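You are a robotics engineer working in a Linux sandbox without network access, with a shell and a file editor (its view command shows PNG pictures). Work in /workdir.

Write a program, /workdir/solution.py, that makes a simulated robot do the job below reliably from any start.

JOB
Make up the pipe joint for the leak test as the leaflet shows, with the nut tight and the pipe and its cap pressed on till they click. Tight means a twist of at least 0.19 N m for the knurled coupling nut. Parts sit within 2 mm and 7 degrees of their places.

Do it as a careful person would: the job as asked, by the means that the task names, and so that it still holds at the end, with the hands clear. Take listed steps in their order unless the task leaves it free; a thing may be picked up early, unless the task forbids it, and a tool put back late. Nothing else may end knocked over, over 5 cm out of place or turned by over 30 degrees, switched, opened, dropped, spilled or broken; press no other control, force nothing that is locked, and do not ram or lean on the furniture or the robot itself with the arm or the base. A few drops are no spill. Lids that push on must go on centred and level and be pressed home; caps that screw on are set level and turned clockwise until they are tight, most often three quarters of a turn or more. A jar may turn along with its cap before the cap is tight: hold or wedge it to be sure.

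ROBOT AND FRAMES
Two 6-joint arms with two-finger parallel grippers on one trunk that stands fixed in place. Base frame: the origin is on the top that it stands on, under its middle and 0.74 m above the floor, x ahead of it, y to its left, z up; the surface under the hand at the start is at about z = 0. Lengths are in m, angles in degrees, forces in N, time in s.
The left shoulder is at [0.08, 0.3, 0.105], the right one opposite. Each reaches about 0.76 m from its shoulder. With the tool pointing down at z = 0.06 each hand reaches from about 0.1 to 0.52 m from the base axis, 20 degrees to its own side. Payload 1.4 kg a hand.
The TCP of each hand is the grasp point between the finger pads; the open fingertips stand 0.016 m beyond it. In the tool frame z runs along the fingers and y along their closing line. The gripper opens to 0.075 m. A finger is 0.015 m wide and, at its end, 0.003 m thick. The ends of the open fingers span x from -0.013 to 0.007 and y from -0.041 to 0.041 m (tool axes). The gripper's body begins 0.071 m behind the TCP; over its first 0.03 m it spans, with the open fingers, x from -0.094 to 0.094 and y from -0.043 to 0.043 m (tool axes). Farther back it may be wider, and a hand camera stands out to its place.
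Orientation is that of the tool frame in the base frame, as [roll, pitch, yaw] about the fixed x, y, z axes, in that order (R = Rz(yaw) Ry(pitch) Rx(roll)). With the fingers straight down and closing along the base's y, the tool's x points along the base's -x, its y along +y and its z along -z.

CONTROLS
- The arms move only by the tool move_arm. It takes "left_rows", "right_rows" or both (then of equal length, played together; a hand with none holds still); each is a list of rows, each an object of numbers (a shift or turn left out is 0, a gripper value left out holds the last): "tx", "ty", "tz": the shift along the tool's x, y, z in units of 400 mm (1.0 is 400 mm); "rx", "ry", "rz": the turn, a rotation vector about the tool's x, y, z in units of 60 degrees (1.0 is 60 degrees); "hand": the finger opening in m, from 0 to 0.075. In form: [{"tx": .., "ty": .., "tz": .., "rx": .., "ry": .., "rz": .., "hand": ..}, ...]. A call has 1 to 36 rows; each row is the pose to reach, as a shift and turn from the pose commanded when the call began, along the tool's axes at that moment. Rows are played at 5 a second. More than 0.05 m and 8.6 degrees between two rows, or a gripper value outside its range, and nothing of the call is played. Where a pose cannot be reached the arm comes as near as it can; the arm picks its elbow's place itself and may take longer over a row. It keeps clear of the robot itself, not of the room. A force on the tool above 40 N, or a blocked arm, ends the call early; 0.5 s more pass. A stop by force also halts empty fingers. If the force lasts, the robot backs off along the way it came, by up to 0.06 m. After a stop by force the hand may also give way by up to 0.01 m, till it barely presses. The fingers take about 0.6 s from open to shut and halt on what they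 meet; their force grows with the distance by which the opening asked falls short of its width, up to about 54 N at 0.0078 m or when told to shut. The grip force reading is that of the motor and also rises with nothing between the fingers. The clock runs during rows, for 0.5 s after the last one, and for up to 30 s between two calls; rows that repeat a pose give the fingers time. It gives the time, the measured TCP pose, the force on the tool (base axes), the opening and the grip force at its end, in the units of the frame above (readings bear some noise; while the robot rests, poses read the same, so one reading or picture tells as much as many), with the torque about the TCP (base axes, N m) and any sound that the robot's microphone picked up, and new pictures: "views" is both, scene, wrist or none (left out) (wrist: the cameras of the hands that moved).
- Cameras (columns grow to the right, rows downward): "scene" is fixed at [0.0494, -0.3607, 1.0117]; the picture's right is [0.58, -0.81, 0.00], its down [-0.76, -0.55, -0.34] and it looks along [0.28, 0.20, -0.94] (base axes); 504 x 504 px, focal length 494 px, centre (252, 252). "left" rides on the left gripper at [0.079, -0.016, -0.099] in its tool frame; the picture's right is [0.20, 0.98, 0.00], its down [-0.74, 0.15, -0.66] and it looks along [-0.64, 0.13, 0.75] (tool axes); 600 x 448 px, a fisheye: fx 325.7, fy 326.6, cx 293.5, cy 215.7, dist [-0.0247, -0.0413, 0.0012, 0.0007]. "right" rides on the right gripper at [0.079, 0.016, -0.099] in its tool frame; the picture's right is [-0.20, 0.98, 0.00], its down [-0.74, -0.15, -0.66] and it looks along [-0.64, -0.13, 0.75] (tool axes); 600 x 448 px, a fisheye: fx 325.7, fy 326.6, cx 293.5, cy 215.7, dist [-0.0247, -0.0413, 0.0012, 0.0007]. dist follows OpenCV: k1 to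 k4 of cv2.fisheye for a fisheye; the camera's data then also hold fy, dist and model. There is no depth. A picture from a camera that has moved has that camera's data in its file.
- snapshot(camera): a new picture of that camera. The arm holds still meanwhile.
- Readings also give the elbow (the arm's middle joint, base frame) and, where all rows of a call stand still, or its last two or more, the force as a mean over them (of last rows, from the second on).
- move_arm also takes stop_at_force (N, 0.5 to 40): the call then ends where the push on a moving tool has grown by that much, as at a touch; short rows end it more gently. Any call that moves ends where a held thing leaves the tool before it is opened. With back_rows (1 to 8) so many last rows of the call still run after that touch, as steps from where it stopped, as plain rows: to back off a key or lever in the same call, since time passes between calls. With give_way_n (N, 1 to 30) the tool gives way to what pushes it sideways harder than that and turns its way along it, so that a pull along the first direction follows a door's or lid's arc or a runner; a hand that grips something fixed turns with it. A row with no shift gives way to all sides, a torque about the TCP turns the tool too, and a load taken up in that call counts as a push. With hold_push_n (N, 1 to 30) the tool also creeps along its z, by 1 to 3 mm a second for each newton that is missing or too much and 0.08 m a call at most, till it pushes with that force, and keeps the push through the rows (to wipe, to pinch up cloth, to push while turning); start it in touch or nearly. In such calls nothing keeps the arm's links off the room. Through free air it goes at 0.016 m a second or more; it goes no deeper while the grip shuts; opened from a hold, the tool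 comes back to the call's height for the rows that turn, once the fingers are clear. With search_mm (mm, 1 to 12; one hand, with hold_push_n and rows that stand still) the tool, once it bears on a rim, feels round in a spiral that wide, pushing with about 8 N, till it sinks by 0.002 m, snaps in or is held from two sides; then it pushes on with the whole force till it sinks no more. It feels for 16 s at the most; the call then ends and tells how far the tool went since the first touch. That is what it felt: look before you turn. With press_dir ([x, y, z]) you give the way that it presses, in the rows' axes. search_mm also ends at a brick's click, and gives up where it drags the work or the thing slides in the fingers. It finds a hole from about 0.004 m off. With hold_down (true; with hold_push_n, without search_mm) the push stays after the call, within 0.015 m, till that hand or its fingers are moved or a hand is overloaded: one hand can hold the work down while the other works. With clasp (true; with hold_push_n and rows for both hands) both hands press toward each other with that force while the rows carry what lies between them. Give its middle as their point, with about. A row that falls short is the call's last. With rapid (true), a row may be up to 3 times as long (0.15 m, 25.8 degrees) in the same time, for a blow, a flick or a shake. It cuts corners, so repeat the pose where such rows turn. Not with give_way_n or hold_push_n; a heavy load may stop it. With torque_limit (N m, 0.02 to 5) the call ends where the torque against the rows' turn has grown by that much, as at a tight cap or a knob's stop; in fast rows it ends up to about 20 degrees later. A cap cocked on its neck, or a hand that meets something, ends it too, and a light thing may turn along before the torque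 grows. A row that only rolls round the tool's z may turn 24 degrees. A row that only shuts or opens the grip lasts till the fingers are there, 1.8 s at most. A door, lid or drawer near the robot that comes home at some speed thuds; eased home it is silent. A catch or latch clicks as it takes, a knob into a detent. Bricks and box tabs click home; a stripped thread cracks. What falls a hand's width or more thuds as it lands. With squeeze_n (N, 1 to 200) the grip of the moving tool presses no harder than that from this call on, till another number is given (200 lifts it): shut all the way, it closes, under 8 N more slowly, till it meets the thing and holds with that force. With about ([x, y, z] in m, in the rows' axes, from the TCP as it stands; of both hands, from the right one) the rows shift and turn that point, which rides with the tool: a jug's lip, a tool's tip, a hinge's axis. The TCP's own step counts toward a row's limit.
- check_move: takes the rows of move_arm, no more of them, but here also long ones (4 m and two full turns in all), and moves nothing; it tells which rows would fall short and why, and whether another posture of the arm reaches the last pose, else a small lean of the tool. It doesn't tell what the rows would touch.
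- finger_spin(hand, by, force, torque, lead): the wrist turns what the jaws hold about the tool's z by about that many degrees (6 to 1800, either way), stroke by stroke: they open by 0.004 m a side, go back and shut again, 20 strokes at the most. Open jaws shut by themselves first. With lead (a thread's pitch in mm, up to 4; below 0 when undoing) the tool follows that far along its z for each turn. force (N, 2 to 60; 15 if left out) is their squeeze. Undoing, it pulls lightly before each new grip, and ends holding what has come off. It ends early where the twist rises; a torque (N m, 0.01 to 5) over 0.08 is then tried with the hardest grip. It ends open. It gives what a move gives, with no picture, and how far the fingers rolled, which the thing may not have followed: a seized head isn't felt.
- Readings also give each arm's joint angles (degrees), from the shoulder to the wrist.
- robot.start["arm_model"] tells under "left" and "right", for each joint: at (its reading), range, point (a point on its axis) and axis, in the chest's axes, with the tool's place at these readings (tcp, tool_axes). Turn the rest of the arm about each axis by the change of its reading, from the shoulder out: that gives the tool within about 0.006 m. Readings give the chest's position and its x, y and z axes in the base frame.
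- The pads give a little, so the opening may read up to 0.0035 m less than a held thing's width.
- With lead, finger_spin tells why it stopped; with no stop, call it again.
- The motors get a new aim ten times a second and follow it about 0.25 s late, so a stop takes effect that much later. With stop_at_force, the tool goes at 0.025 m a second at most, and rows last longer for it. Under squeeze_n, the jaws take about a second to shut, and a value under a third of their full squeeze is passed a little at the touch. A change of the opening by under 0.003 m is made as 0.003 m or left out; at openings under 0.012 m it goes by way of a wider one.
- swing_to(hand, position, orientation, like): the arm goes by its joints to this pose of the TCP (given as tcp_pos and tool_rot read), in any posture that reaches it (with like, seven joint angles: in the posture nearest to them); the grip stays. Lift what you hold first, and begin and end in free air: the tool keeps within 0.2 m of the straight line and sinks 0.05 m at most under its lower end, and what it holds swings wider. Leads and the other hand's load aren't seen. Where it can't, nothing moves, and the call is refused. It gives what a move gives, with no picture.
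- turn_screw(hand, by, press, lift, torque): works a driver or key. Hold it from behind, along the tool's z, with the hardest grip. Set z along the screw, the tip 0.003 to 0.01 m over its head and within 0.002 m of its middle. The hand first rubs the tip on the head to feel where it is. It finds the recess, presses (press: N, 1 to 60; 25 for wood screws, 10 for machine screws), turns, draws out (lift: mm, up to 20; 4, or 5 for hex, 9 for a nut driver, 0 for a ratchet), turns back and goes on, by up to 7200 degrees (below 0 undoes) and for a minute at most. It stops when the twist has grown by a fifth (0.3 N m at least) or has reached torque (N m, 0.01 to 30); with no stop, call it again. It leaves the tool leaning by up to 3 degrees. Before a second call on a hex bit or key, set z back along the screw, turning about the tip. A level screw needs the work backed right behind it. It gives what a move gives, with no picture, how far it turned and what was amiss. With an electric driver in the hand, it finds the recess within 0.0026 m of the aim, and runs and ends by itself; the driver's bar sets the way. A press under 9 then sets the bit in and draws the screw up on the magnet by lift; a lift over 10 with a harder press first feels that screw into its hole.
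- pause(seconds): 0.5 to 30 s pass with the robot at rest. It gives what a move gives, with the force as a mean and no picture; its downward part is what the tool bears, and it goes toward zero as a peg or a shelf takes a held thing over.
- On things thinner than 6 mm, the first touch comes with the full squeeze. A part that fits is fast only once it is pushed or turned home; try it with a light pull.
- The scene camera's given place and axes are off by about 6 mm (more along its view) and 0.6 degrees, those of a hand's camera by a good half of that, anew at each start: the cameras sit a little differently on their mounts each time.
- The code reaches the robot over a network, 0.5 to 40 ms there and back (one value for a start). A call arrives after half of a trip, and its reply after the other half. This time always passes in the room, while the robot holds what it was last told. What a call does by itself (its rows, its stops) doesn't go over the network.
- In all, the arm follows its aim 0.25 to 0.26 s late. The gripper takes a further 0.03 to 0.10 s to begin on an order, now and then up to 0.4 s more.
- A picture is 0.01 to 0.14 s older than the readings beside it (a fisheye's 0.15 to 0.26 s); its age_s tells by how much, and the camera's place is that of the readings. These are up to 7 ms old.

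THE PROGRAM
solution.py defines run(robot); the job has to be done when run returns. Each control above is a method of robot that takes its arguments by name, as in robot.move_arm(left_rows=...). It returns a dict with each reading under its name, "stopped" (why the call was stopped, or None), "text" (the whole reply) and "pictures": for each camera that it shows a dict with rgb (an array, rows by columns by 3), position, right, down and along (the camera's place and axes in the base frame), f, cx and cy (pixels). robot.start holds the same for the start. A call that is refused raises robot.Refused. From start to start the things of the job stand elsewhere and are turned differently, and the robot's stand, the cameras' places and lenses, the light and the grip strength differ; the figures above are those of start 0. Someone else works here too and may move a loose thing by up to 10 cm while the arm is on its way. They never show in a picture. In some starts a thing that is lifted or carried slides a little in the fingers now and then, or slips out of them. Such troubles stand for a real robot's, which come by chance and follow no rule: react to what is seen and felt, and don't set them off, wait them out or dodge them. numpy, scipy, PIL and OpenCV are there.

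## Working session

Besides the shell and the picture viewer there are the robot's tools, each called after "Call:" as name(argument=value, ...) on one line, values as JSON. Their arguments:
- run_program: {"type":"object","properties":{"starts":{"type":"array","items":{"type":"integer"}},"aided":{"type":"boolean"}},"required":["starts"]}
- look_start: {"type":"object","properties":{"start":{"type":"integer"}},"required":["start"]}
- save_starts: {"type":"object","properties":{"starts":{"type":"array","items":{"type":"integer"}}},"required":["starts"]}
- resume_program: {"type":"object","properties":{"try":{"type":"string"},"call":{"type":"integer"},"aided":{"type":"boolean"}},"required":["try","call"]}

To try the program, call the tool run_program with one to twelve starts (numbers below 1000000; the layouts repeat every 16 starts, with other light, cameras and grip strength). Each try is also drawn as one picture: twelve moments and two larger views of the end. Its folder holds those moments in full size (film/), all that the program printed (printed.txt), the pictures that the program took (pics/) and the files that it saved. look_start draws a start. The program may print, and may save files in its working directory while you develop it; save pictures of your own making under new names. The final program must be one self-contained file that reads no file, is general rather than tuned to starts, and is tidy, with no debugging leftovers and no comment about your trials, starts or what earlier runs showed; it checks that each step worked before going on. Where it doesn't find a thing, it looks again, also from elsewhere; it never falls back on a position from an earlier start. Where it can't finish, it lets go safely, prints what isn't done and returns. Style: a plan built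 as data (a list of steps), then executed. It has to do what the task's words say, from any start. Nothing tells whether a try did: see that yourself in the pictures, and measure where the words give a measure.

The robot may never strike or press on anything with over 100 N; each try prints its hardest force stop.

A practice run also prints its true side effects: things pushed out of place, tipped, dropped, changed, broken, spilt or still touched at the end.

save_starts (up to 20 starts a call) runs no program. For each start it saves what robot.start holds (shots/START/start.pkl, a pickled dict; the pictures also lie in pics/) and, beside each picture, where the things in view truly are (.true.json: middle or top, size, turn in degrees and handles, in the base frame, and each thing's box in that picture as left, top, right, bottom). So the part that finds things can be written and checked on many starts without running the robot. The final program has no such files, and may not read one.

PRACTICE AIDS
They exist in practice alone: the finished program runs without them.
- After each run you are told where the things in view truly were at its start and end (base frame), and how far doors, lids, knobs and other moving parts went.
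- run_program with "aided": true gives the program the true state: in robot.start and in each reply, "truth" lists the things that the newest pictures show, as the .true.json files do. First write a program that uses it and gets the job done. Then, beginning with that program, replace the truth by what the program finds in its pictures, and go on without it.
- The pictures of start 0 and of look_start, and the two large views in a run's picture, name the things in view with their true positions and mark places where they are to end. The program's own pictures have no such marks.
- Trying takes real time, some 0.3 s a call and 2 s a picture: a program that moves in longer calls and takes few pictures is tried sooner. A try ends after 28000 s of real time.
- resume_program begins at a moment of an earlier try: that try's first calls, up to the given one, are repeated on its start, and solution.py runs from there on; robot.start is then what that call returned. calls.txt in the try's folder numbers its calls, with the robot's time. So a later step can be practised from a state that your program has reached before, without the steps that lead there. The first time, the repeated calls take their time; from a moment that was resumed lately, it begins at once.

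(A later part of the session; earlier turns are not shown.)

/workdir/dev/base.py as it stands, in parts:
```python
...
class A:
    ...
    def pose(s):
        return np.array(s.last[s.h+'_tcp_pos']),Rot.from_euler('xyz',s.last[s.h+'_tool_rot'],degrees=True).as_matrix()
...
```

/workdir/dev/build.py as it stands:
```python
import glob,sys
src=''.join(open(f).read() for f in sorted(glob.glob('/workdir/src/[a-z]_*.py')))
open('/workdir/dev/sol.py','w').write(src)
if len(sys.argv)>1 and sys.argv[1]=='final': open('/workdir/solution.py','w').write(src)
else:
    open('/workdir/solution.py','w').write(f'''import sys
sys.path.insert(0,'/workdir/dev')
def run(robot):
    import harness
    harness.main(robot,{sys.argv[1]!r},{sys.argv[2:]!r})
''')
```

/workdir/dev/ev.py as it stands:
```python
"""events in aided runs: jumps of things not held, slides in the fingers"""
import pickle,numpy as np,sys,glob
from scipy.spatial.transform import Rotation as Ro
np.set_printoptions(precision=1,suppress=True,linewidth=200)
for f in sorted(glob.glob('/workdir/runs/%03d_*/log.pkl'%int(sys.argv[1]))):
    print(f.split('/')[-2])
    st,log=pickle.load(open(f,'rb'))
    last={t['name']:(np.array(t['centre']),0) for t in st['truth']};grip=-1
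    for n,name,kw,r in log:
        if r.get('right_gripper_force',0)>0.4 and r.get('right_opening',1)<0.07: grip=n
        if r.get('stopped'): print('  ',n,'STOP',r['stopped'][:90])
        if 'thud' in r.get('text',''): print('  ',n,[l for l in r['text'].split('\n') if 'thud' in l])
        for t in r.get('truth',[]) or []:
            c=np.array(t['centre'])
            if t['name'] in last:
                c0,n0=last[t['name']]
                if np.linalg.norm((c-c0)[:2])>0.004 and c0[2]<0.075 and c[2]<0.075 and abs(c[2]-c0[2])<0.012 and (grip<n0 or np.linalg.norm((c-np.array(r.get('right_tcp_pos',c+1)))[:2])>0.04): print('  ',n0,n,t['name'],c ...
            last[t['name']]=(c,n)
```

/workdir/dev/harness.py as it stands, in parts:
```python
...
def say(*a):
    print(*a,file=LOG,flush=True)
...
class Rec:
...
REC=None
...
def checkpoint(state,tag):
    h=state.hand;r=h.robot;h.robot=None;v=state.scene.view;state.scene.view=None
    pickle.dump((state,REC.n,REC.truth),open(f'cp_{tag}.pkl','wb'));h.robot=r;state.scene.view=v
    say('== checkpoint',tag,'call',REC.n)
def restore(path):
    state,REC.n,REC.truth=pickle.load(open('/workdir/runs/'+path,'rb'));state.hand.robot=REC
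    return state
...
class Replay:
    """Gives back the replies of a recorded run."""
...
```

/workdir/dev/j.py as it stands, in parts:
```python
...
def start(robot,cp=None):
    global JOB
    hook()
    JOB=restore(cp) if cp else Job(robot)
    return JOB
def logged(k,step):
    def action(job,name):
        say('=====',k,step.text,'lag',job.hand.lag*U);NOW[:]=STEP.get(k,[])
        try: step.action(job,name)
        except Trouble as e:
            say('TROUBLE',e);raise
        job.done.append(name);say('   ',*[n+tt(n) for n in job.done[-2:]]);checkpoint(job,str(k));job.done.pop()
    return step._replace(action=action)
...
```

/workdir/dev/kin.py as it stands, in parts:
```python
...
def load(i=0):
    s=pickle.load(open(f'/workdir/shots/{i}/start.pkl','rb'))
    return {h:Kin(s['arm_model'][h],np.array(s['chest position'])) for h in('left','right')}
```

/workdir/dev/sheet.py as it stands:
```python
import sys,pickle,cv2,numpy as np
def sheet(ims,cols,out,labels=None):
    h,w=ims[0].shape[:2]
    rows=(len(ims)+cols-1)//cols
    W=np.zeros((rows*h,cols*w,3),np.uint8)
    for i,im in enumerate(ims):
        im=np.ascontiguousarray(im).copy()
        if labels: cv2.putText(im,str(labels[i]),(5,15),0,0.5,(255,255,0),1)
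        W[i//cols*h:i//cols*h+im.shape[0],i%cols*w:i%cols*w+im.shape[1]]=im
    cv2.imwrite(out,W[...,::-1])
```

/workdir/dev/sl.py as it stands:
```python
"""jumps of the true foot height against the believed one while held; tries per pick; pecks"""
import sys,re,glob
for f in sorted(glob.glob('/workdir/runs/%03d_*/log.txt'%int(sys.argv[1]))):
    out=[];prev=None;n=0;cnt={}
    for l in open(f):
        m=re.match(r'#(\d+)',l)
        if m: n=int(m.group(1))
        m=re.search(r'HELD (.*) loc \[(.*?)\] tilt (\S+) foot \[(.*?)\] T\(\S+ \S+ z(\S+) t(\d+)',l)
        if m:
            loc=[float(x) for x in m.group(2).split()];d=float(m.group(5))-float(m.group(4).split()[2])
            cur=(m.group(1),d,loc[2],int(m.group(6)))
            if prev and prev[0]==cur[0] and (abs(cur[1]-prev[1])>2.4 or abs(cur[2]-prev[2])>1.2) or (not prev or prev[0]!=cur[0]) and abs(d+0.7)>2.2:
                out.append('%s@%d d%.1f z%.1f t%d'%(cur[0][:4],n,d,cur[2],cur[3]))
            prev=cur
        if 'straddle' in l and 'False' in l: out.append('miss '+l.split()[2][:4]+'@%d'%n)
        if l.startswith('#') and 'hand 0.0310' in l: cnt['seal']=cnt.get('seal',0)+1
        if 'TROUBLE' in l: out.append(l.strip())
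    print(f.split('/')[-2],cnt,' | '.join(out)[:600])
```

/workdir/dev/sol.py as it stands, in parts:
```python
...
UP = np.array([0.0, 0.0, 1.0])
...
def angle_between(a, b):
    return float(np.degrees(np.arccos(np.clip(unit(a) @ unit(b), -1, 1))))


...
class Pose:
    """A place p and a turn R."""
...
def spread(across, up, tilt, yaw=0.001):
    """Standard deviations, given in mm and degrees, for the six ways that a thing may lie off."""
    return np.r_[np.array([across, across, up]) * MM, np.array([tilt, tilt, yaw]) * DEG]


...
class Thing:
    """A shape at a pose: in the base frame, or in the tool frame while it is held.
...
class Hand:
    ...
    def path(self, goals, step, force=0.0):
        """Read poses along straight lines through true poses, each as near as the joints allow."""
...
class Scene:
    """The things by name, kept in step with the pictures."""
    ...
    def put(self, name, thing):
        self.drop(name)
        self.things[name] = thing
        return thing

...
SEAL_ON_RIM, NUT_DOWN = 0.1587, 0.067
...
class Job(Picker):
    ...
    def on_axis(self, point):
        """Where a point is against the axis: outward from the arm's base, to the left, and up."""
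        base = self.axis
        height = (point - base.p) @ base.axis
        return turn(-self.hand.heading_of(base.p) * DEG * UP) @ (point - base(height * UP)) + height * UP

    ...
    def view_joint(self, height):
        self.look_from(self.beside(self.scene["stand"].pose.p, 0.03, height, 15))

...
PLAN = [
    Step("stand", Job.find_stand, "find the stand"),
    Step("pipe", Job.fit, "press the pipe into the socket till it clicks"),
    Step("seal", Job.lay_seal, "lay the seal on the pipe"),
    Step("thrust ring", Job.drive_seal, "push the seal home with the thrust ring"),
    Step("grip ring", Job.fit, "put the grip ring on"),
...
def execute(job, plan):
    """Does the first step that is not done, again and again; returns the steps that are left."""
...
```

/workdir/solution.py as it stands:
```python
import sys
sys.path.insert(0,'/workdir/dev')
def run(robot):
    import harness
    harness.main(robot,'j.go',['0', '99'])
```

Call:
run_program(starts=[36,37,38,39,40,41,42,43,44,45,46,47], aided=true)

```text
start 36: the program ran to its end; ended at 805 s after 535 calls; force stops 0; side effects: none; picture: runs/046_start36/film.png
truly, at the start (base frame, m): fitting stand middle [0.38, -0.2, 0.043], turned -90.0 degrees; rubber seal middle [0.35, 0.04, 0.023], turned -90.0 degrees; thrust ring middle [0.35, 0.12, 0.022], turned -90.0 degrees; grip ring middle [0.44, 0.04, 0.023], turned -90.0 degrees; pipe liner middle [0.399, 0.136, 0.022], turned 95.0 degrees; marked pipe middle [0.443, -0.52, 0.068], turned -96.0 degrees; knurled coupling nut middle [0.342, -0.499, 0.029], turned -146.0 degrees; push-on cap middle [0.44, -0.47, 0.031], turned -95.0 degrees; coupling board middle [0.397, -0.475, 0.014], turned -96.0 degrees; ring board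 middle [0.395, 0.08, 0.012], turned -90.0 degrees
truly, at the end (base frame, m): fitting stand middle [0.38, -0.2, 0.043], turned -90.0 degrees; rubber seal middle [0.367, -0.2, 0.073], turned -87.0 degrees; thrust ring middle [0.367, -0.2, 0.081], turned -128.0 degrees; grip ring middle [0.367, -0.2, 0.093], turned -115.0 degrees; pipe liner middle [0.367, -0.2, 0.15], turned 61.0 degrees; marked pipe middle [0.367, -0.2, 0.1], turned -49.0 degrees; knurled coupling nut middle [0.367, -0.2, 0.088], turned -94.0 degrees; push-on cap middle [0.367, -0.2, 0.161], turned -54.0 degrees; ring board middle [0.395, 0.08, 0.012], turned -90.0 degrees; coupling board middle [0.397, -0.475, 0.014], turned -96.0 degrees; pipe joint leaflet middle [0.621, -0.15, 0.133], turned -87.0 degrees

start 37: the program ran to its end; ended at 747 s after 499 calls; force stops 0; side effects: none; picture: runs/046_start37/film.png
truly, at the start (base frame, m): fitting stand middle [0.38, -0.2, 0.043], turned -90.0 degrees; rubber seal middle [0.35, 0.04, 0.023], turned -90.0 degrees; thrust ring middle [0.35, 0.12, 0.022], turned -90.0 degrees; grip ring middle [0.44, 0.04, 0.023], turned -90.0 degrees; pipe liner middle [0.41, 0.091, 0.022], turned -107.0 degrees; marked pipe middle [0.438, -0.526, 0.068], turned -87.0 degrees; knurled coupling nut middle [0.339, -0.529, 0.029], turned 148.0 degrees; push-on cap middle [0.396, -0.445, 0.031], turned -157.0 degrees; coupling board middle [0.385, -0.489, 0.014], turned -87.0 degrees; ring board middle [0.395, 0.08, 0.012], turned -90.0 degrees
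truly, at the end (base frame, m): fitting stand middle [0.38, -0.2, 0.043], turned -90.0 degrees; rubber seal middle [0.368, -0.2, 0.073], turned -122.0 degrees; thrust ring middle [0.366, -0.2, 0.081], turned -127.0 degrees; grip ring middle [0.367, -0.199, 0.093], turned -115.0 degrees; pipe liner middle [0.366, -0.2, 0.15], turned -139.0 degrees; marked pipe middle [0.367, -0.2, 0.1], turned -37.0 degrees; knurled coupling nut middle [0.367, -0.2, 0.088], turned -153.0 degrees; push-on cap middle [0.367, -0.2, 0.161], turned -116.0 degrees; ring board middle [0.395, 0.08, 0.012], turned -90.0 degrees; coupling board middle [0.385, -0.489, 0.014], turned -86.0 degrees; pipe joint leaflet middle [0.627, -0.241, 0.133], turned -91.0 degrees

start 38: the program ran to its end; ended at 778 s after 535 calls; force stops 0; side effects: none; picture: runs/046_start38/film.png
truly, at the start (base frame, m): fitting stand middle [0.33, -0.2, 0.043], turned -90.0 degrees; rubber seal middle [0.3, 0.04, 0.023], turned -90.0 degrees; thrust ring middle [0.3, 0.12, 0.022], turned -90.0 degrees; grip ring middle [0.39, 0.04, 0.023], turned -90.0 degrees; pipe liner middle [0.375, 0.107, 0.022], turned -166.0 degrees; marked pipe middle [0.397, -0.519, 0.068], turned -95.0 degrees; knurled coupling nut middle [0.319, -0.487, 0.029], turned -45.0 degrees; push-on cap middle [0.404, -0.439, 0.031], turned -95.0 degrees; coupling board middle [0.35, -0.475, 0.014], turned -95.0 degrees; pipe joint leaflet middle [0.584, -0.161, 0.133], turned -89.0 degrees; ring board middle [0.345, 0.08, 0.012], turned -90.0 degrees
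truly, at the end (base frame, m): fitting stand middle [0.33, -0.2, 0.043], turned -90.0 degrees; rubber seal middle [0.317, -0.2, 0.073], turned -123.0 degrees; thrust ring middle [0.316, -0.2, 0.081], turned -129.0 degrees; grip ring middle [0.317, -0.2, 0.094], turned -114.0 degrees; pipe liner middle [0.317, -0.2, 0.15], turned 178.0 degrees; marked pipe middle [0.317, -0.2, 0.1], turned -42.0 degrees; knurled coupling nut middle [0.317, -0.2, 0.088], turned 10.0 degrees; push-on cap middle [0.317, -0.2, 0.161], turned -54.0 degrees; ring board middle [0.345, 0.08, 0.012], turned -90.0 degrees; coupling board middle [0.35, -0.475, 0.014], turned -95.0 degrees; pipe joint leaflet middle [0.584, -0.161, 0.133], turned -89.0 degrees

start 39: the program ran to its end; ended at 773 s after 526 calls; force stops 0; side effects: none; picture: runs/046_start39/film.png
truly, at the start (base frame, m): fitting stand middle [0.33, -0.2, 0.043], turned -90.0 degrees; rubber seal middle [0.3, 0.04, 0.023], turned -90.0 degrees; thrust ring middle [0.3, 0.12, 0.022], turned -90.0 degrees; grip ring middle [0.39, 0.04, 0.023], turned -90.0 degrees; pipe liner middle [0.364, 0.087, 0.022], turned -6.0 degrees; marked pipe middle [0.405, -0.516, 0.068], turned -86.0 degrees; knurled coupling nut middle [0.315, -0.521, 0.029], turned -86.0 degrees; push-on cap middle [0.399, -0.436, 0.031], turned -86.0 degrees; coupling board middle [0.352, -0.48, 0.014], turned -86.0 degrees; ring board middle [0.345, 0.08, 0.012], turned -90.0 degrees
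truly, at the end (base frame, m): fitting stand middle [0.33, -0.2, 0.043], turned -90.0 degrees; rubber seal middle [0.318, -0.2, 0.073], turned -150.0 degrees; thrust ring middle [0.317, -0.2, 0.081], turned -131.0 degrees; grip ring middle [0.317, -0.2, 0.094], turned -131.0 degrees; pipe liner middle [0.317, -0.2, 0.15], turned -111.0 degrees; marked pipe middle [0.317, -0.2, 0.1], turned -32.0 degrees; knurled coupling nut middle [0.317, -0.2, 0.088], turned -23.0 degrees; push-on cap middle [0.317, -0.2, 0.161], turned -42.0 degrees; ring board middle [0.345, 0.08, 0.012], turned -90.0 degrees; coupling board middle [0.352, -0.48, 0.014], turned -86.0 degrees; pipe joint leaflet middle [0.567, -0.164, 0.133], turned -89.0 degrees

start 40: the program ran to its end; ended at 768 s after 520 calls; force stops 0; side effects: none; picture: runs/046_start40/film.png
truly, at the start (base frame, m): fitting stand middle [0.33, -0.2, 0.043], turned -90.0 degrees; rubber seal middle [0.3, 0.04, 0.023], turned -90.0 degrees; thrust ring middle [0.3, 0.12, 0.022], turned -90.0 degrees; grip ring middle [0.39, 0.04, 0.023], turned -90.0 degrees; pipe liner middle [0.39, 0.12, 0.022], turned -90.0 degrees; marked pipe middle [0.361, -0.534, 0.068], turned -101.0 degrees; knurled coupling nut middle [0.286, -0.444, 0.029], turned -100.0 degrees; push-on cap middle [0.289, -0.514, 0.031], turned -42.0 degrees; coupling board middle [0.319, -0.485, 0.014], turned -101.0 degrees; ring board middle [0.345, 0.08, 0.012], turned -90.0 degrees
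truly, at the end (base frame, m): fitting stand middle [0.33, -0.2, 0.043], turned -90.0 degrees; rubber seal middle [0.317, -0.2, 0.073], turned -125.0 degrees; thrust ring middle [0.317, -0.2, 0.082], turned -133.0 degrees; grip ring middle [0.317, -0.2, 0.094], turned 150.0 degrees; pipe liner middle [0.317, -0.2, 0.15], turned -122.0 degrees; marked pipe middle [0.317, -0.2, 0.1], turned -42.0 degrees; knurled coupling nut middle [0.317, -0.2, 0.088], turned -32.0 degrees; push-on cap middle [0.317, -0.2, 0.161], turned 23.0 degrees; coupling board middle [0.318, -0.486, 0.014], turned -101.0 degrees; ring board middle [0.344, 0.079, 0.012], turned -90.0 degrees; pipe joint leaflet middle [0.569, -0.164, 0.133], turned -91.0 degrees

start 41: the program ran to its end; ended at 454 s after 348 calls; force stops 0; side effects: none; picture: runs/046_start41/film.png
truly, at the start (base frame, m): fitting stand middle [0.38, -0.2, 0.043], turned -90.0 degrees; rubber seal middle [0.35, 0.04, 0.023], turned -90.0 degrees; thrust ring middle [0.35, 0.12, 0.022], turned -90.0 degrees; grip ring middle [0.44, 0.04, 0.023], turned -90.0 degrees; pipe liner middle [0.44, 0.12, 0.022], turned -90.0 degrees; marked pipe middle [0.444, -0.514, 0.068], turned -88.0 degrees; knurled coupling nut middle [0.433, -0.436, 0.029], turned 16.0 degrees; push-on cap middle [0.388, -0.532, 0.031], turned 94.0 degrees; coupling board middle [0.393, -0.476, 0.014], turned -88.0 degrees; ring board middle [0.395, 0.08, 0.012], turned -90.0 degrees
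truly, at the end (base frame, m): fitting stand middle [0.38, -0.2, 0.043], turned -90.0 degrees; rubber seal middle [0.371, -0.197, 0.16], turned -141.0 degrees; thrust ring middle [0.35, 0.12, 0.022], turned -90.0 degrees; grip ring middle [0.44, 0.04, 0.023], turned -90.0 degrees; pipe liner middle [0.44, 0.12, 0.022], turned -90.0 degrees; marked pipe middle [0.367, -0.2, 0.1], turned -37.0 degrees; knurled coupling nut middle [0.433, -0.436, 0.029], turned 16.0 degrees; push-on cap middle [0.388, -0.532, 0.031], turned 94.0 degrees; ring board middle [0.395, 0.08, 0.012], turned -90.0 degrees; coupling board middle [0.393, -0.476, 0.014], turned -88.0 degrees; pipe joint leaflet middle [0.621, -0.234, 0.133], turned -93.0 degrees
Trouble with the step 'lay the seal on the pipe': the seal did not stay on the pipe.
Trouble with the step 'lay the seal on the pipe': the seal was not found.
Trouble with the step 'lay the seal on the pipe': the seal was not found.
Trouble with the step 'lay the seal on the pipe': the seal was not found.
Not done ['seal', 'thrust ring', 'grip ring', 'nut', 'tight nut', 'liner', 'cap', 'hand']

start 42: the program ran to its end; ended at 795 s after 531 calls; force stops 0; side effects: none; picture: runs/046_start42/film.png
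truly, at the start (base frame, m): fitting stand middle [0.38, -0.2, 0.043], turned -90.0 degrees; rubber seal middle [0.35, 0.04, 0.023], turned -90.0 degrees; thrust ring middle [0.387, 0.127, 0.014], turned -35.0 degrees; grip ring middle [0.44, 0.04, 0.023], turned -90.0 degrees; pipe liner middle [0.44, 0.12, 0.022], turned -90.0 degrees; marked pipe middle [0.445, -0.52, 0.068], turned -90.0 degrees; knurled coupling nut middle [0.338, -0.498, 0.029], turned -12.0 degrees; push-on cap middle [0.445, -0.44, 0.031], turned -90.0 degrees; coupling board middle [0.395, -0.48, 0.014], turned -90.0 degrees; ring board middle [0.395, 0.08, 0.012], turned -90.0 degrees
truly, at the end (base frame, m): fitting stand middle [0.38, -0.2, 0.043], turned -90.0 degrees; rubber seal middle [0.367, -0.2, 0.073], turned -121.0 degrees; thrust ring middle [0.367, -0.2, 0.082], turned -42.0 degrees; grip ring middle [0.367, -0.2, 0.094], turned -132.0 degrees; pipe liner middle [0.367, -0.2, 0.15], turned -121.0 degrees; marked pipe middle [0.367, -0.2, 0.1], turned -38.0 degrees; knurled coupling nut middle [0.367, -0.2, 0.088], turned 45.0 degrees; push-on cap middle [0.367, -0.2, 0.161], turned -49.0 degrees; ring board middle [0.395, 0.08, 0.012], turned -90.0 degrees; coupling board middle [0.395, -0.48, 0.014], turned -90.0 degrees; pipe joint leaflet middle [0.628, -0.161, 0.133], turned -90.0 degrees

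start 43: the program ran to its end; ended at 771 s after 524 calls; force stops 0; side effects: none; picture: runs/046_start43/film.png
truly, at the start (base frame, m): fitting stand middle [0.38, -0.2, 0.043], turned -90.0 degrees; rubber seal middle [0.35, 0.04, 0.023], turned -90.0 degrees; thrust ring middle [0.35, 0.12, 0.022], turned -90.0 degrees; grip ring middle [0.44, 0.04, 0.023], turned -90.0 degrees; pipe liner middle [0.453, 0.136, 0.022], turned -65.0 degrees; marked pipe middle [0.425, -0.511, 0.068], turned -69.0 degrees; knurled coupling nut middle [0.359, -0.529, 0.029], turned 3.0 degrees; push-on cap middle [0.339, -0.44, 0.031], turned 56.0 degrees; coupling board middle [0.364, -0.491, 0.014], turned -69.0 degrees; ring board middle [0.395, 0.08, 0.012], turned -90.0 degrees
truly, at the end (base frame, m): fitting stand middle [0.38, -0.2, 0.043], turned -90.0 degrees; rubber seal middle [0.367, -0.2, 0.073], turned -120.0 degrees; thrust ring middle [0.367, -0.2, 0.081], turned -125.0 degrees; grip ring middle [0.367, -0.2, 0.093], turned -114.0 degrees; pipe liner middle [0.367, -0.2, 0.15], turned -94.0 degrees; marked pipe middle [0.367, -0.2, 0.1], turned -23.0 degrees; knurled coupling nut middle [0.367, -0.2, 0.088], turned 57.0 degrees; push-on cap middle [0.367, -0.2, 0.161], turned 99.0 degrees; ring board middle [0.395, 0.08, 0.012], turned -90.0 degrees; coupling board middle [0.364, -0.491, 0.014], turned -69.0 degrees; pipe joint leaflet middle [0.607, -0.199, 0.133], turned -90.0 degrees

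start 44: the program ran to its end; ended at 722 s after 493 calls; force stops 0; side effects: none; picture: runs/046_start44/film.png
truly, at the start (base frame, m): fitting stand middle [0.33, -0.2, 0.043], turned -90.0 degrees; rubber seal middle [0.3, 0.04, 0.023], turned -90.0 degrees; thrust ring middle [0.3, 0.12, 0.022], turned -90.0 degrees; grip ring middle [0.39, 0.04, 0.023], turned -90.0 degrees; pipe liner middle [0.39, 0.12, 0.022], turned -90.0 degrees; marked pipe middle [0.382, -0.51, 0.068], turned -92.0 degrees; knurled coupling nut middle [0.308, -0.523, 0.029], turned -128.0 degrees; push-on cap middle [0.385, -0.43, 0.031], turned -92.0 degrees; coupling board middle [0.334, -0.468, 0.014], turned -92.0 degrees; ring board middle [0.345, 0.08, 0.012], turned -90.0 degrees
truly, at the end (base frame, m): fitting stand middle [0.33, -0.2, 0.043], turned -90.0 degrees; rubber seal middle [0.318, -0.2, 0.073], turned -125.0 degrees; thrust ring middle [0.316, -0.2, 0.081], turned -130.0 degrees; grip ring middle [0.317, -0.2, 0.094], turned -115.0 degrees; pipe liner middle [0.317, -0.2, 0.15], turned -121.0 degrees; marked pipe middle [0.317, -0.2, 0.1], turned -37.0 degrees; knurled coupling nut middle [0.317, -0.2, 0.088], turned -63.0 degrees; push-on cap middle [0.317, -0.2, 0.161], turned -51.0 degrees; coupling board middle [0.334, -0.468, 0.014], turned -92.0 degrees; ring board middle [0.344, 0.079, 0.012], turned -90.0 degrees; pipe joint leaflet middle [0.571, -0.25, 0.133], turned -86.0 degrees

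start 45: the program ran to its end; ended at 791 s after 534 calls; force stops 0; side effects: none; picture: runs/046_start45/film.png
truly, at the start (base frame, m): fitting stand middle [0.38, -0.2, 0.043], turned -90.0 degrees; rubber seal middle [0.349, 0.051, 0.023], turned -89.0 degrees; thrust ring middle [0.347, 0.131, 0.022], turned -89.0 degrees; grip ring middle [0.439, 0.054, 0.023], turned -89.0 degrees; pipe liner middle [0.437, 0.134, 0.022], turned -89.0 degrees; marked pipe middle [0.433, -0.526, 0.068], turned -98.0 degrees; knurled coupling nut middle [0.337, -0.531, 0.029], turned -157.0 degrees; push-on cap middle [0.444, -0.446, 0.031], turned -98.0 degrees; coupling board middle [0.389, -0.479, 0.014], turned -98.0 degrees; ring board middle [0.393, 0.093, 0.012], turned -89.0 degrees
truly, at the end (base frame, m): fitting stand middle [0.38, -0.2, 0.043], turned -90.0 degrees; rubber seal middle [0.367, -0.2, 0.073], turned -123.0 degrees; thrust ring middle [0.368, -0.2, 0.081], turned -134.0 degrees; grip ring middle [0.368, -0.2, 0.094], turned -134.0 degrees; pipe liner middle [0.367, -0.2, 0.15], turned -120.0 degrees; marked pipe middle [0.367, -0.2, 0.1], turned -48.0 degrees; knurled coupling nut middle [0.367, -0.2, 0.088], turned -98.0 degrees; push-on cap middle [0.367, -0.2, 0.161], turned -58.0 degrees; ring board middle [0.393, 0.092, 0.012], turned -89.0 degrees; coupling board middle [0.389, -0.479, 0.014], turned -98.0 degrees; pipe joint leaflet middle [0.635, -0.186, 0.133], turned -90.0 degrees

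start 46: the program ran to its end; ended at 793 s after 528 calls; force stops 0; side effects: none; picture: runs/046_start46/film.png
truly, at the start (base frame, m): fitting stand middle [0.38, -0.2, 0.043], turned -90.0 degrees; rubber seal middle [0.35, 0.04, 0.023], turned -90.0 degrees; thrust ring middle [0.35, 0.12, 0.022], turned -90.0 degrees; grip ring middle [0.44, 0.04, 0.023], turned -90.0 degrees; pipe liner middle [0.426, 0.103, 0.022], turned 140.0 degrees; marked pipe middle [0.433, -0.533, 0.068], turned -100.0 degrees; knurled coupling nut middle [0.353, -0.535, 0.029], turned 63.0 degrees; push-on cap middle [0.446, -0.454, 0.031], turned -100.0 degrees; coupling board middle [0.39, -0.485, 0.014], turned -100.0 degrees; ring board middle [0.395, 0.08, 0.012], turned -90.0 degrees
truly, at the end (base frame, m): fitting stand middle [0.38, -0.2, 0.043], turned -90.0 degrees; rubber seal middle [0.367, -0.2, 0.073], turned -120.0 degrees; thrust ring middle [0.367, -0.2, 0.082], turned -131.0 degrees; grip ring middle [0.367, -0.2, 0.094], turned 168.0 degrees; pipe liner middle [0.367, -0.2, 0.15], turned 110.0 degrees; marked pipe middle [0.367, -0.2, 0.1], turned -49.0 degrees; knurled coupling nut middle [0.367, -0.2, 0.088], turned 121.0 degrees; push-on cap middle [0.367, -0.2, 0.161], turned -59.0 degrees; ring board middle [0.395, 0.08, 0.012], turned -90.0 degrees; coupling board middle [0.389, -0.485, 0.014], turned -100.0 degrees; pipe joint leaflet middle [0.626, -0.231, 0.133], turned -87.0 degrees

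start 47: the program ran to its end; ended at 882 s after 579 calls; force stops 0; side effects: none; picture: runs/046_start47/film.png
truly, at the start (base frame, m): fitting stand middle [0.38, -0.2, 0.043], turned -90.0 degrees; rubber seal middle [0.35, 0.04, 0.023], turned -90.0 degrees; thrust ring middle [0.35, 0.12, 0.022], turned -90.0 degrees; grip ring middle [0.44, 0.04, 0.023], turned -90.0 degrees; pipe liner middle [0.441, 0.096, 0.022], turned -143.0 degrees; marked pipe middle [0.438, -0.502, 0.068], turned -99.0 degrees; knurled coupling nut middle [0.339, -0.47, 0.029], turned 84.0 degrees; push-on cap middle [0.451, -0.423, 0.031], turned -99.0 degrees; coupling board middle [0.395, -0.455, 0.014], turned -99.0 degrees; ring board middle [0.395, 0.08, 0.012], turned -90.0 degrees; pipe joint leaflet middle [0.619, -0.184, 0.133], turned -89.0 degrees
truly, at the end (base frame, m): fitting stand middle [0.38, -0.2, 0.043], turned -90.0 degrees; rubber seal middle [0.367, -0.2, 0.073], turned -121.0 degrees; thrust ring middle [0.367, -0.2, 0.082], turned -127.0 degrees; grip ring middle [0.367, -0.2, 0.094], turned -127.0 degrees; pipe liner middle [0.367, -0.2, 0.15], turned -172.0 degrees; marked pipe middle [0.367, -0.2, 0.1], turned -54.0 degrees; knurled coupling nut middle [0.367, -0.2, 0.088], turned 133.0 degrees; push-on cap middle [0.367, -0.2, 0.161], turned -63.0 degrees; ring board middle [0.395, 0.08, 0.012], turned -90.0 degrees; coupling board middle [0.395, -0.455, 0.014], turned -99.0 degrees; pipe joint leaflet middle [0.619, -0.184, 0.133], turned -89.0 degrees
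```

```bash
cd /workdir/dev; python ev.py 46; python sl.py 46; grep -n "=====\|TROUBLE\|seal_on_rim" ../runs/046_start41/log.txt | head -12
```

```text
046_start36
046_start37
046_start38
046_start39
   387 388 pipe liner [364.  87.  22.] [316.  17.  22.] tilt 0
046_start40
046_start41
   133 STOP stopped in row 7 (right hand): the held thing left the tool; the commanded pose is now the
046_start42
   118 STOP stopped in row 4 (right hand): the held thing left the tool; the commanded pose is now the
046_start43
046_start44
046_start45
046_start46
046_start47
046_start36 {'seal': 2} seal@102 d-9.5 z6.2 t1 | seal@129 d-0.6 z5.7 t1
046_start37 {'seal': 1} grip@219 d1.6 z13.9 t1 | grip@222 d-1.6 z13.8 t7 | grip@237 d1.4 z13.7 t2
046_start38 {'seal': 1} 
046_start39 {'seal': 2} seal@97 d-18.3 z5.4 t0 | seal@127 d0.4 z5.4 t1 | miss line@390
046_start40 {'seal': 1} thru@158 d-2.3 z14.4 t3
046_start41 {'seal': 1} seal@116 d-6.4 z7.3 t9 | seal@135 d-7.4 z10.7 t9 | TROUBLE the seal did not stay on the pipe | TROUBLE the seal was not found | TROUBLE the seal was not found | TROUBLE the seal was not found
046_start42 {'seal': 1} seal@121 d-4.2 z4.3 t5
046_start43 {'seal': 1} grip@226 d-0.5 z10.5 t1
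046_start44 {'seal': 1} 
046_start45 {'seal': 1} 
046_start46 {'seal': 1} thru@156 d-1.7 z14.8 t9
046_start47 {'seal': 1} seal@112 d-1.9 z5.6 t4 | thru@196 d-0.9 z13.8 t2 | grip@261 d-2.7 z10.4 t3
1:===== 0 find the stand lag [0. 0. 0. 0. 0. 0.]
25:===== 1 press the pipe into the socket till it clicks lag [0. 0. 0. 0. 0. 0.]
119:===== 2 lay the seal on the pipe lag [-0.94  0.09 -1.04 -0.02  0.18 -0.01]
180:  > seal_on_rim [ 2.63 -1.02] T(369 -201 z157 t5 y-123)
206:  > seal_on_rim [2.88 0.89] T(368 -199 z155 t9 y-120)
232:  > seal_on_rim None T(371 -197 z153 t14 y-141)
241:  > seal_on_rim None T(371 -197 z153 t14 y-141)
242:TROUBLE the seal did not stay on the pipe
244:===== 2 lay the seal on the pipe lag [ 2.01  1.2  -0.15  0.36 -0.28  0.09]
252:  > seal_on_rim None T(371 -197 z153 t14 y-141)
355:TROUBLE the seal was not found
357:===== 2 lay the seal on the pipe lag [ 2.01  1.2  -0.15  0.36 -0.28  0.09]
```

```bash
cd /workdir/dev; python l2.py 46_41 88 150 | cut -c1-210; cat ov.py
```

```text
    look seal:0.76/126 liner:0.94/65
#90 9 z37.5 F1,1,0 o48.1/0 @92 | sea.89/150 lin.94/66
  > straddle seal 0 15 -> True
#93 4 h31.0 z37.4 F0,-0,0 o32.7/10
#94 2 h37.5 z37.6 F-1,-0,-0 o37.7/0
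#95 3 h33.1 z37.6 F-1,-0,1 o33.1/3
#96 2 h37.5 z37.6 F1,-1,0 o37.0/0
#97 3 h33.3 z37.6 F0,-1,0 o33.1/1
#98 12 z54.8 F0,1,-1 o33.1/1 @100 | sea.77/131 seal loc [.8 .1 5.7] tilt 1.7 foot [ 67.1 231.4 36.7 ] T(350 40 z37 t0 y-90)
  > lift seal -> True
  > pick seal -> None
#101 17 z186.4 F2,2,1 o33.1/1 @103 | pip.87/107 sea.65/112 seal loc [.8 .7 5.5] tilt 1.2 foot [ .5 1.8 173.5] T(367 -199 z173 t1 y-122)
#104 13 z175.1 F-1,-0,-0 o33.1/1 @106 | pip.91/107 sea.65/112 seal loc [.8 .8 5.5] tilt .2 foot [ .2 .5 162.5] T(367 -200 z162 t1 y-122)
#107 12 z172.1 F1,0,2 o33.4/0 @109 | pip.89/107 sea.65/112 seal loc [.8 .8 5.5] tilt .5 foot [ 1.4 -.6 159.3] T(369 -201 z157 t5 y-123)
#110 4 h46.0 z171.9 F0,-0,0 o46.2/0 @112 | sta.77/125 pip.92/111 nut.99/77 gri1.00/57 lin.92/34 thr.73/8 sea.72/123 TIPS [ .7 -2.0 149.9]sealT(369 -201 z157 t5 y-123)
  > seal_on_rim [ 2.63 -1.02] T(369 -201 z157 t5 y-123)
#113 4 h31.8 z171.6 F-1,0,-0 o32.7/0
#114 10 z175.4 F-0,-0,-0 o32.9/6 @116 | pip.93/106 seal loc [-1.3 -. 7.3] tilt .1 foot [ 1.3 .8 161.4] T(368 -199 z155 t9 y-120)
#117 9 z175.6 F1,1,-0 o32.9/6 @119 | pip.94/108 seal loc [-1.3 -. 7.3] tilt .0 foot [ .9 .1 161.6] T(368 -199 z155 t10 y-120)
#120 9 z175.7 F1,1,-0 o32.7/5 @122 | pip.94/108 seal loc [-1.3 -. 7.3] tilt .1 foot [ .9 .1 161.7] T(368 -199 z155 t9 y-119)
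#123 9 z175.8 F2,1,0 o32.7/5 @125 | pip.94/109 seal loc [-1.3 -. 7.3] tilt .2 foot [ .7 .0 161.9] T(368 -199 z155 t9 y-119)
#126 12 z175.5 F-0,1,2 o32.7/6 @128 | pip.97/112 seal loc [-1.3 -. 7.3] tilt .8 foot [ 1.0 .4 161.8] T(368 -199 z155 t9 y-119)
#129 4 h46.0 z174.5 F1,1,1 o45.8/0 @131 | sta.74/118 pip.94/112 nut1.00/59 gri1.00/57 lin.92/35 thr.80/12 sea.81/126 TIPS [ -1.3 -.2 151.6]sealT(368 -199 z155 t9 y-120)
  > seal_on_rim [2.88 0.89] T(368 -199 z155 t9 y-120)
#132 4 h31.8 z174.3 F-1,-0,-0 o32.7/6
#133 11 z180.2 F-0,-1,-2 o32.7/4 stopped in row 7 (right hand): the held thing left the tool @135 | pip.85/99 seal loc [-3.3 -. 1.6] tilt .4 foot [ 1.3 .2 162.3] T(367 -200 z155 t9 y-118)
#136 9 z180.6 F2,2,1 o32.7/5 @138 | pip.83/96 seal loc [-3.3 -. 1.6] tilt .5 foot [ 1.5 .2 162.8] T(367 -200 z155 t10 y-118)
#139 9 z180.7 F1,0,-0 o32.7/5 @141 | pip.82/95 seal loc [-3.3 -. 1.6] tilt .4 foot [ 1.3 -.0 162.7] T(367 -200 z155 t10 y-118)
#142 9 z180.6 F0,1,-0 o32.7/5 @144 | pip.86/101 seal loc [-3.3 -. 1.6] tilt .7 foot [ 1.6 -.1 162.5] T(367 -200 z155 t10 y-118)
#145 11 z180.2 F-2,-1,-2 o32.7/5 @147 | pip.83/96 seal loc [-3.3 -. 1.6] tilt .9 foot [ 1.9 .2 162.3] T(367 -200 z155 t10 y-118)
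#148 4 h46.0 z180.1 F1,1,1 o45.5/0 @150 | sta.74/119 pip.91/110 nut1.00/45 gri1.00/56 lin.95/36 sea.81/100 TIPS [ -1.3 .2 155.2 ]sealT(371 -197 z153 t14 y-141)
  > seal_on_rim None T(371 -197 z153 t14 y-141)
import sys,glob,cv2,os
from sheet import sheet
d=sorted(glob.glob('/workdir/runs/%03d_start%s'%(int(sys.argv[1].split('_')[0]),sys.argv[1].split('_')[1] if '_' in sys.argv[1] else '*')))[0]
a=sys.argv[2:];crop=False;raw=False
if a and a[0]=='c': crop=True;a=a[1:]
fs=[f'{d}/ov_{int(n):03d}.jpg' for n in a] or sorted(glob.glob(d+'/ov_*.jpg'))[-6:]
ims=[cv2.imread(f)[...,::-1] for f in fs]
if crop: sheet([i[100:500,250:650] for i in ims],4,'/workdir/pics/o.png',[os.path.basename(f) for f in fs])
else: sheet([cv2.resize(i,None,fx=.85,fy=.85,interpolation=cv2.INTER_AREA) for i in ims],2,'/workdir/pics/o.png')
```

```bash
cd /workdir/dev; cat > hy.py <<'EOF'
"""Offline: replay RUN_START with the code it ran (solNN.py must equal sol.py) up to the look at call N and save the state: hy.py RUN_START N..."""
import sys,os,glob,pickle
import harness as H, j
from harness import *
run=sorted(glob.glob('/workdir/runs/%03d_start%s'%(int(sys.argv[1].split('_')[0]),sys.argv[1].split('_')[1])))[0]
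os.chdir(run);H.LOG=open('/dev/null','w');marks=[int(a) for a in sys.argv[2:]]
rp=Replay(os.path.basename(run));H.REC=Rec(rp)
cps=[(pickle.load(open(f,'rb'))[1],f) for f in glob.glob('cp_[0-9].pkl')]
cps=[c for c in cps if c[0]<min(marks)]
if cps:
    job=restore(os.path.basename(run)+'/'+max(cps)[1]);rp.i=H.REC.n
else: job=Job(H.REC)
look=Scene.look
def look2(sc,*a,**k):
    look(sc,*a,**k)
    if H.REC.n in marks:
        checkpoint(job,'n%d'%H.REC.n);print('saved',H.REC.n,job.held,job.done)
        if H.REC.n==max(marks): sys.exit()
Scene.look=look2
execute(job,PLAN)
EOF
python hy.py 46_41 112 131 150; cat > x8.py <<'EOF'
from harness import *
import harness as H, j
def go(robot,cp):
    job=j.start(robot,cp);j.NOW[:]=['seal']
    job.view_joint(0.2)
    seal=job.scene.put("seal", Thing("seal", job.axis @ Pose(SEAL_ON_RIM * UP), spread(3, 2, 10)))
    job.scene.look();say('seal',seal.match,job.on_axis(seal.pose(0.003*UP))*1e3,angle_between(seal.pose.axis,UP))
    job.done.append('seal')
    left=execute(job,[j.logged(k,s) for k,s in enumerate(PLAN) if k<=3])
    job.view_joint(0.2)
EOF
python build.py x8.go 046_start41/cp_n112.pkl; python ov.py 46_41 c 109 112 131 150
```

```text
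saved 112 None ['stand', 'pipe']
saved 131 None ['stand', 'pipe']
saved 150 None ['stand', 'pipe']
```

View /workdir/pics/o.png

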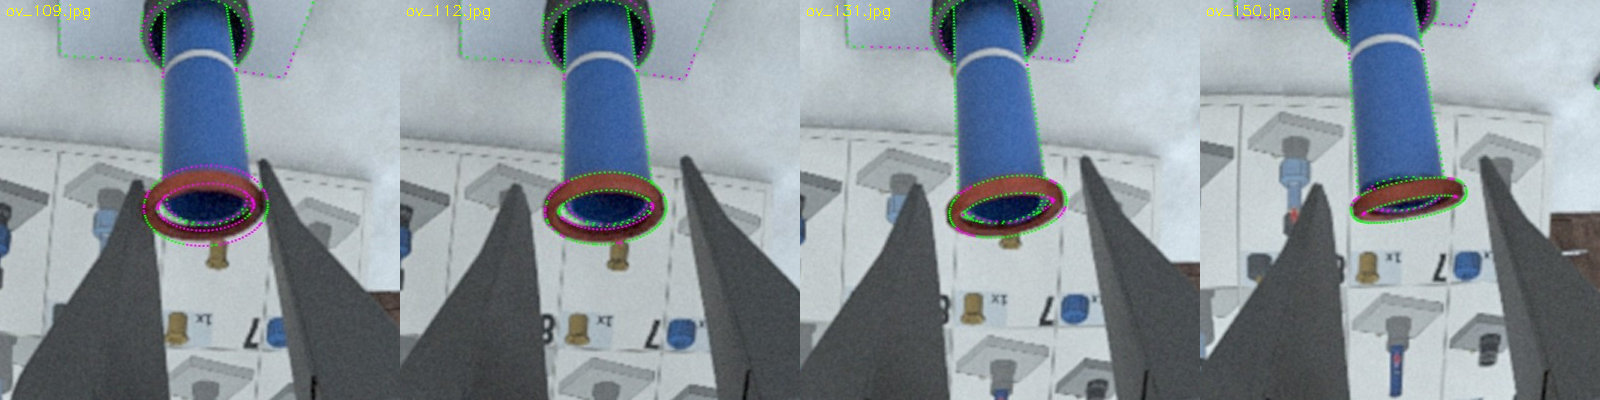

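Call:
resume_program(try="046_start41", call=112, aided=true)

```text
start 41: the program ran to its end; ended at 275 s after 83 calls; force stops 0; side effects: none; picture: runs/047_start41/film.png
truly, at the start (base frame, m): fitting stand middle [0.38, -0.2, 0.043], turned -90.0 degrees; rubber seal middle [0.35, 0.04, 0.023], turned -90.0 degrees; thrust ring middle [0.35, 0.12, 0.022], turned -90.0 degrees; grip ring middle [0.44, 0.04, 0.023], turned -90.0 degrees; pipe liner middle [0.44, 0.12, 0.022], turned -90.0 degrees; marked pipe middle [0.444, -0.514, 0.068], turned -88.0 degrees; knurled coupling nut middle [0.433, -0.436, 0.029], turned 16.0 degrees; push-on cap middle [0.388, -0.532, 0.031], turned 94.0 degrees; coupling board middle [0.393, -0.476, 0.014], turned -88.0 degrees; ring board middle [0.395, 0.08, 0.012], turned -90.0 degrees
truly, at the end (base frame, m): fitting stand middle [0.38, -0.2, 0.043], turned -90.0 degrees; rubber seal middle [0.368, -0.2, 0.073], turned -124.0 degrees; thrust ring middle [0.367, -0.199, 0.081], turned -127.0 degrees; grip ring middle [0.44, 0.04, 0.023], turned -90.0 degrees; pipe liner middle [0.44, 0.12, 0.022], turned -90.0 degrees; marked pipe middle [0.367, -0.2, 0.1], turned -37.0 degrees; knurled coupling nut middle [0.433, -0.436, 0.029], turned 16.0 degrees; push-on cap middle [0.388, -0.532, 0.031], turned 94.0 degrees; ring board middle [0.395, 0.08, 0.012], turned -90.0 degrees; pipe joint leaflet middle [0.621, -0.234, 0.133], turned -93.0 degrees; coupling board middle [0.393, -0.476, 0.014], turned -88.0 degrees
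```

```bash
cd /workdir/dev; python l2.py 47 140 175 | cut -c1-190; python build.py x8.go 046_start41/cp_n131.pkl
```

```text
#140 9 z191.5 F-0,0,-1 o32.9/58 @142 | pip.88/86 thr.54/114 thrust ring loc [ .0 .0 13.8] tilt .2 foot [ 1.8 -.7 167.3] T(370 -200 z166 t0 y-127)
#143 9 z191.0 F-1,-0,-2 o32.9/58 @145 | pip.92/88 thr.54/114 thrust ring loc [ .0 .0 13.8] tilt .1 foot [ .3 -1.2 166.9] T(369 -201 z166 t0 y-128)
#146 9 z191.1 F-0,0,0 o32.9/58 @148 | pip.89/87 thr.54/114 thrust ring loc [ .0 .0 13.8] tilt .1 foot [ .9 -1.1 166.9] T(370 -201 z166 t0 y-127)
#149 11 z189.9 F1,-1,1 o32.9/58 @151 | pip.89/84 thr.54/114 thrust ring loc [ .0 .0 13.8] tilt .2 foot [ 1.4 -.5 165.5] T(370 -200 z165 t0 y-127)
#152 32 z162.3 F2,0,10 o32.9/58 @154 | pip.93/107 thr.54/114 thrust ring loc [ .0 .0 13.8] tilt 4.0 foot [ -2.2 .7 141.6] T(366 -200 z139 t4 y-127)
#155 16 z147.2 F1,0,9 o32.9/58 @157 | pip.92/98 thr.54/114 thrust ring loc [ .0 .0 13.8] tilt .4 foot [ -2.1 .5 124.4 ] T(366 -200 z123 t0 y-127)
#158 14 z128.9 F1,-1,8 o32.9/58 @160 | pip.82/77 thr.54/114 thrust ring loc [ .0 .0 13.8] tilt .4 foot [ -1.7 .4 106.1] T(366 -200 z105 t1 y-127)
#161 13 z114.1 F2,-0,10 o32.9/58 @163 | pip.71/31 thr.54/114 thrust ring loc [ .0 .0 13.8] tilt .3 foot [-1.3 .2 91.3] T(366 -200 z90 t0 y-127)
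#164 11 z109.7 F0,-0,10 o32.9/58 @166 | pip.89/32 thr.54/114 thrust ring loc [ .0 .0 13.8] tilt .3 foot [-2.7 .7 85.9 ] T(366 -200 z86 t0 y-127)
#167 20 z110.8 F1,-1,2 o32.9/58 @169 | pip.90/33 thr.54/114 thrust ring loc [ .0 .0 13.8] tilt .4 foot [-2.2 .4 85.7] T(366 -199 z85 t1 y-127)
  > slide 0.08700000000000001 10 26 -> 0.08590019435000604
#170 4 h45.7 z110.7 F1,-0,1 o45.8/0
#171 14 z125.5 F1,-1,0 o45.8/0 @173 | sta.58/116 pip.79/116 nut1.00/53 gri1.00/60 lin.95/39 TIPS [ 1.1 1.2 103.4]sealT(367 -201 z81 t1 y-124) thruT(366 -199 z86 t1 y-127)
#174 9 z124.8 F0,-1,0 o45.8/0
```

Call:
resume_program(try="046_start41", call=131, aided=true)

```text
start 41: the program ran to its end; ended at 381 s after 135 calls; force stops 0; side effects: none; picture: runs/048_start41/film.png
truly, at the start (base frame, m): fitting stand middle [0.38, -0.2, 0.043], turned -90.0 degrees; rubber seal middle [0.35, 0.04, 0.023], turned -90.0 degrees; thrust ring middle [0.35, 0.12, 0.022], turned -90.0 degrees; grip ring middle [0.44, 0.04, 0.023], turned -90.0 degrees; pipe liner middle [0.44, 0.12, 0.022], turned -90.0 degrees; marked pipe middle [0.444, -0.514, 0.068], turned -88.0 degrees; knurled coupling nut middle [0.433, -0.436, 0.029], turned 16.0 degrees; push-on cap middle [0.388, -0.532, 0.031], turned 94.0 degrees; coupling board middle [0.393, -0.476, 0.014], turned -88.0 degrees; ring board middle [0.395, 0.08, 0.012], turned -90.0 degrees
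truly, at the end (base frame, m): fitting stand middle [0.38, -0.2, 0.043], turned -90.0 degrees; thrust ring middle [0.367, -0.199, 0.081], turned -126.0 degrees; grip ring middle [0.44, 0.04, 0.023], turned -90.0 degrees; pipe liner middle [0.44, 0.12, 0.022], turned -90.0 degrees; marked pipe middle [0.367, -0.2, 0.1], turned -36.0 degrees; knurled coupling nut middle [0.433, -0.436, 0.029], turned 16.0 degrees; push-on cap middle [0.388, -0.532, 0.031], turned 94.0 degrees; ring board middle [0.395, 0.08, 0.012], turned -90.0 degrees; pipe joint leaflet middle [0.621, -0.234, 0.133], turned -93.0 degrees; coupling board middle [0.393, -0.476, 0.014], turned -88.0 degrees
```

```bash
cd /workdir/dev; python build.py x8.go 046_start41/cp_n150.pkl
```

```text
(no output)
```

Call:
resume_program(try="046_start41", call=150, aided=true)

```text
start 41: the program ran to its end; ended at 375 s after 118 calls; force stops 1, the hardest at 40 N; side effects: none; picture: runs/049_start41/film.png
truly, at the start (base frame, m): fitting stand middle [0.38, -0.2, 0.043], turned -90.0 degrees; rubber seal middle [0.35, 0.04, 0.023], turned -90.0 degrees; thrust ring middle [0.35, 0.12, 0.022], turned -90.0 degrees; grip ring middle [0.44, 0.04, 0.023], turned -90.0 degrees; pipe liner middle [0.44, 0.12, 0.022], turned -90.0 degrees; marked pipe middle [0.444, -0.514, 0.068], turned -88.0 degrees; knurled coupling nut middle [0.433, -0.436, 0.029], turned 16.0 degrees; push-on cap middle [0.388, -0.532, 0.031], turned 94.0 degrees; coupling board middle [0.393, -0.476, 0.014], turned -88.0 degrees; ring board middle [0.395, 0.08, 0.012], turned -90.0 degrees
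truly, at the end (base frame, m): fitting stand middle [0.38, -0.2, 0.043], turned -90.0 degrees; rubber seal middle [0.374, -0.213, 0.099], turned -153.0 degrees; thrust ring middle [0.507, -0.176, 0.006], turned 178.0 degrees; grip ring middle [0.44, 0.04, 0.023], turned -90.0 degrees; pipe liner middle [0.44, 0.12, 0.022], turned -90.0 degrees; marked pipe middle [0.367, -0.2, 0.1], turned -40.0 degrees; knurled coupling nut middle [0.433, -0.436, 0.029], turned 16.0 degrees; push-on cap middle [0.388, -0.532, 0.031], turned 94.0 degrees; ring board middle [0.395, 0.08, 0.012], turned -90.0 degrees; pipe joint leaflet middle [0.621, -0.234, 0.133], turned -93.0 degrees; coupling board middle [0.393, -0.476, 0.014], turned -88.0 degrees
```

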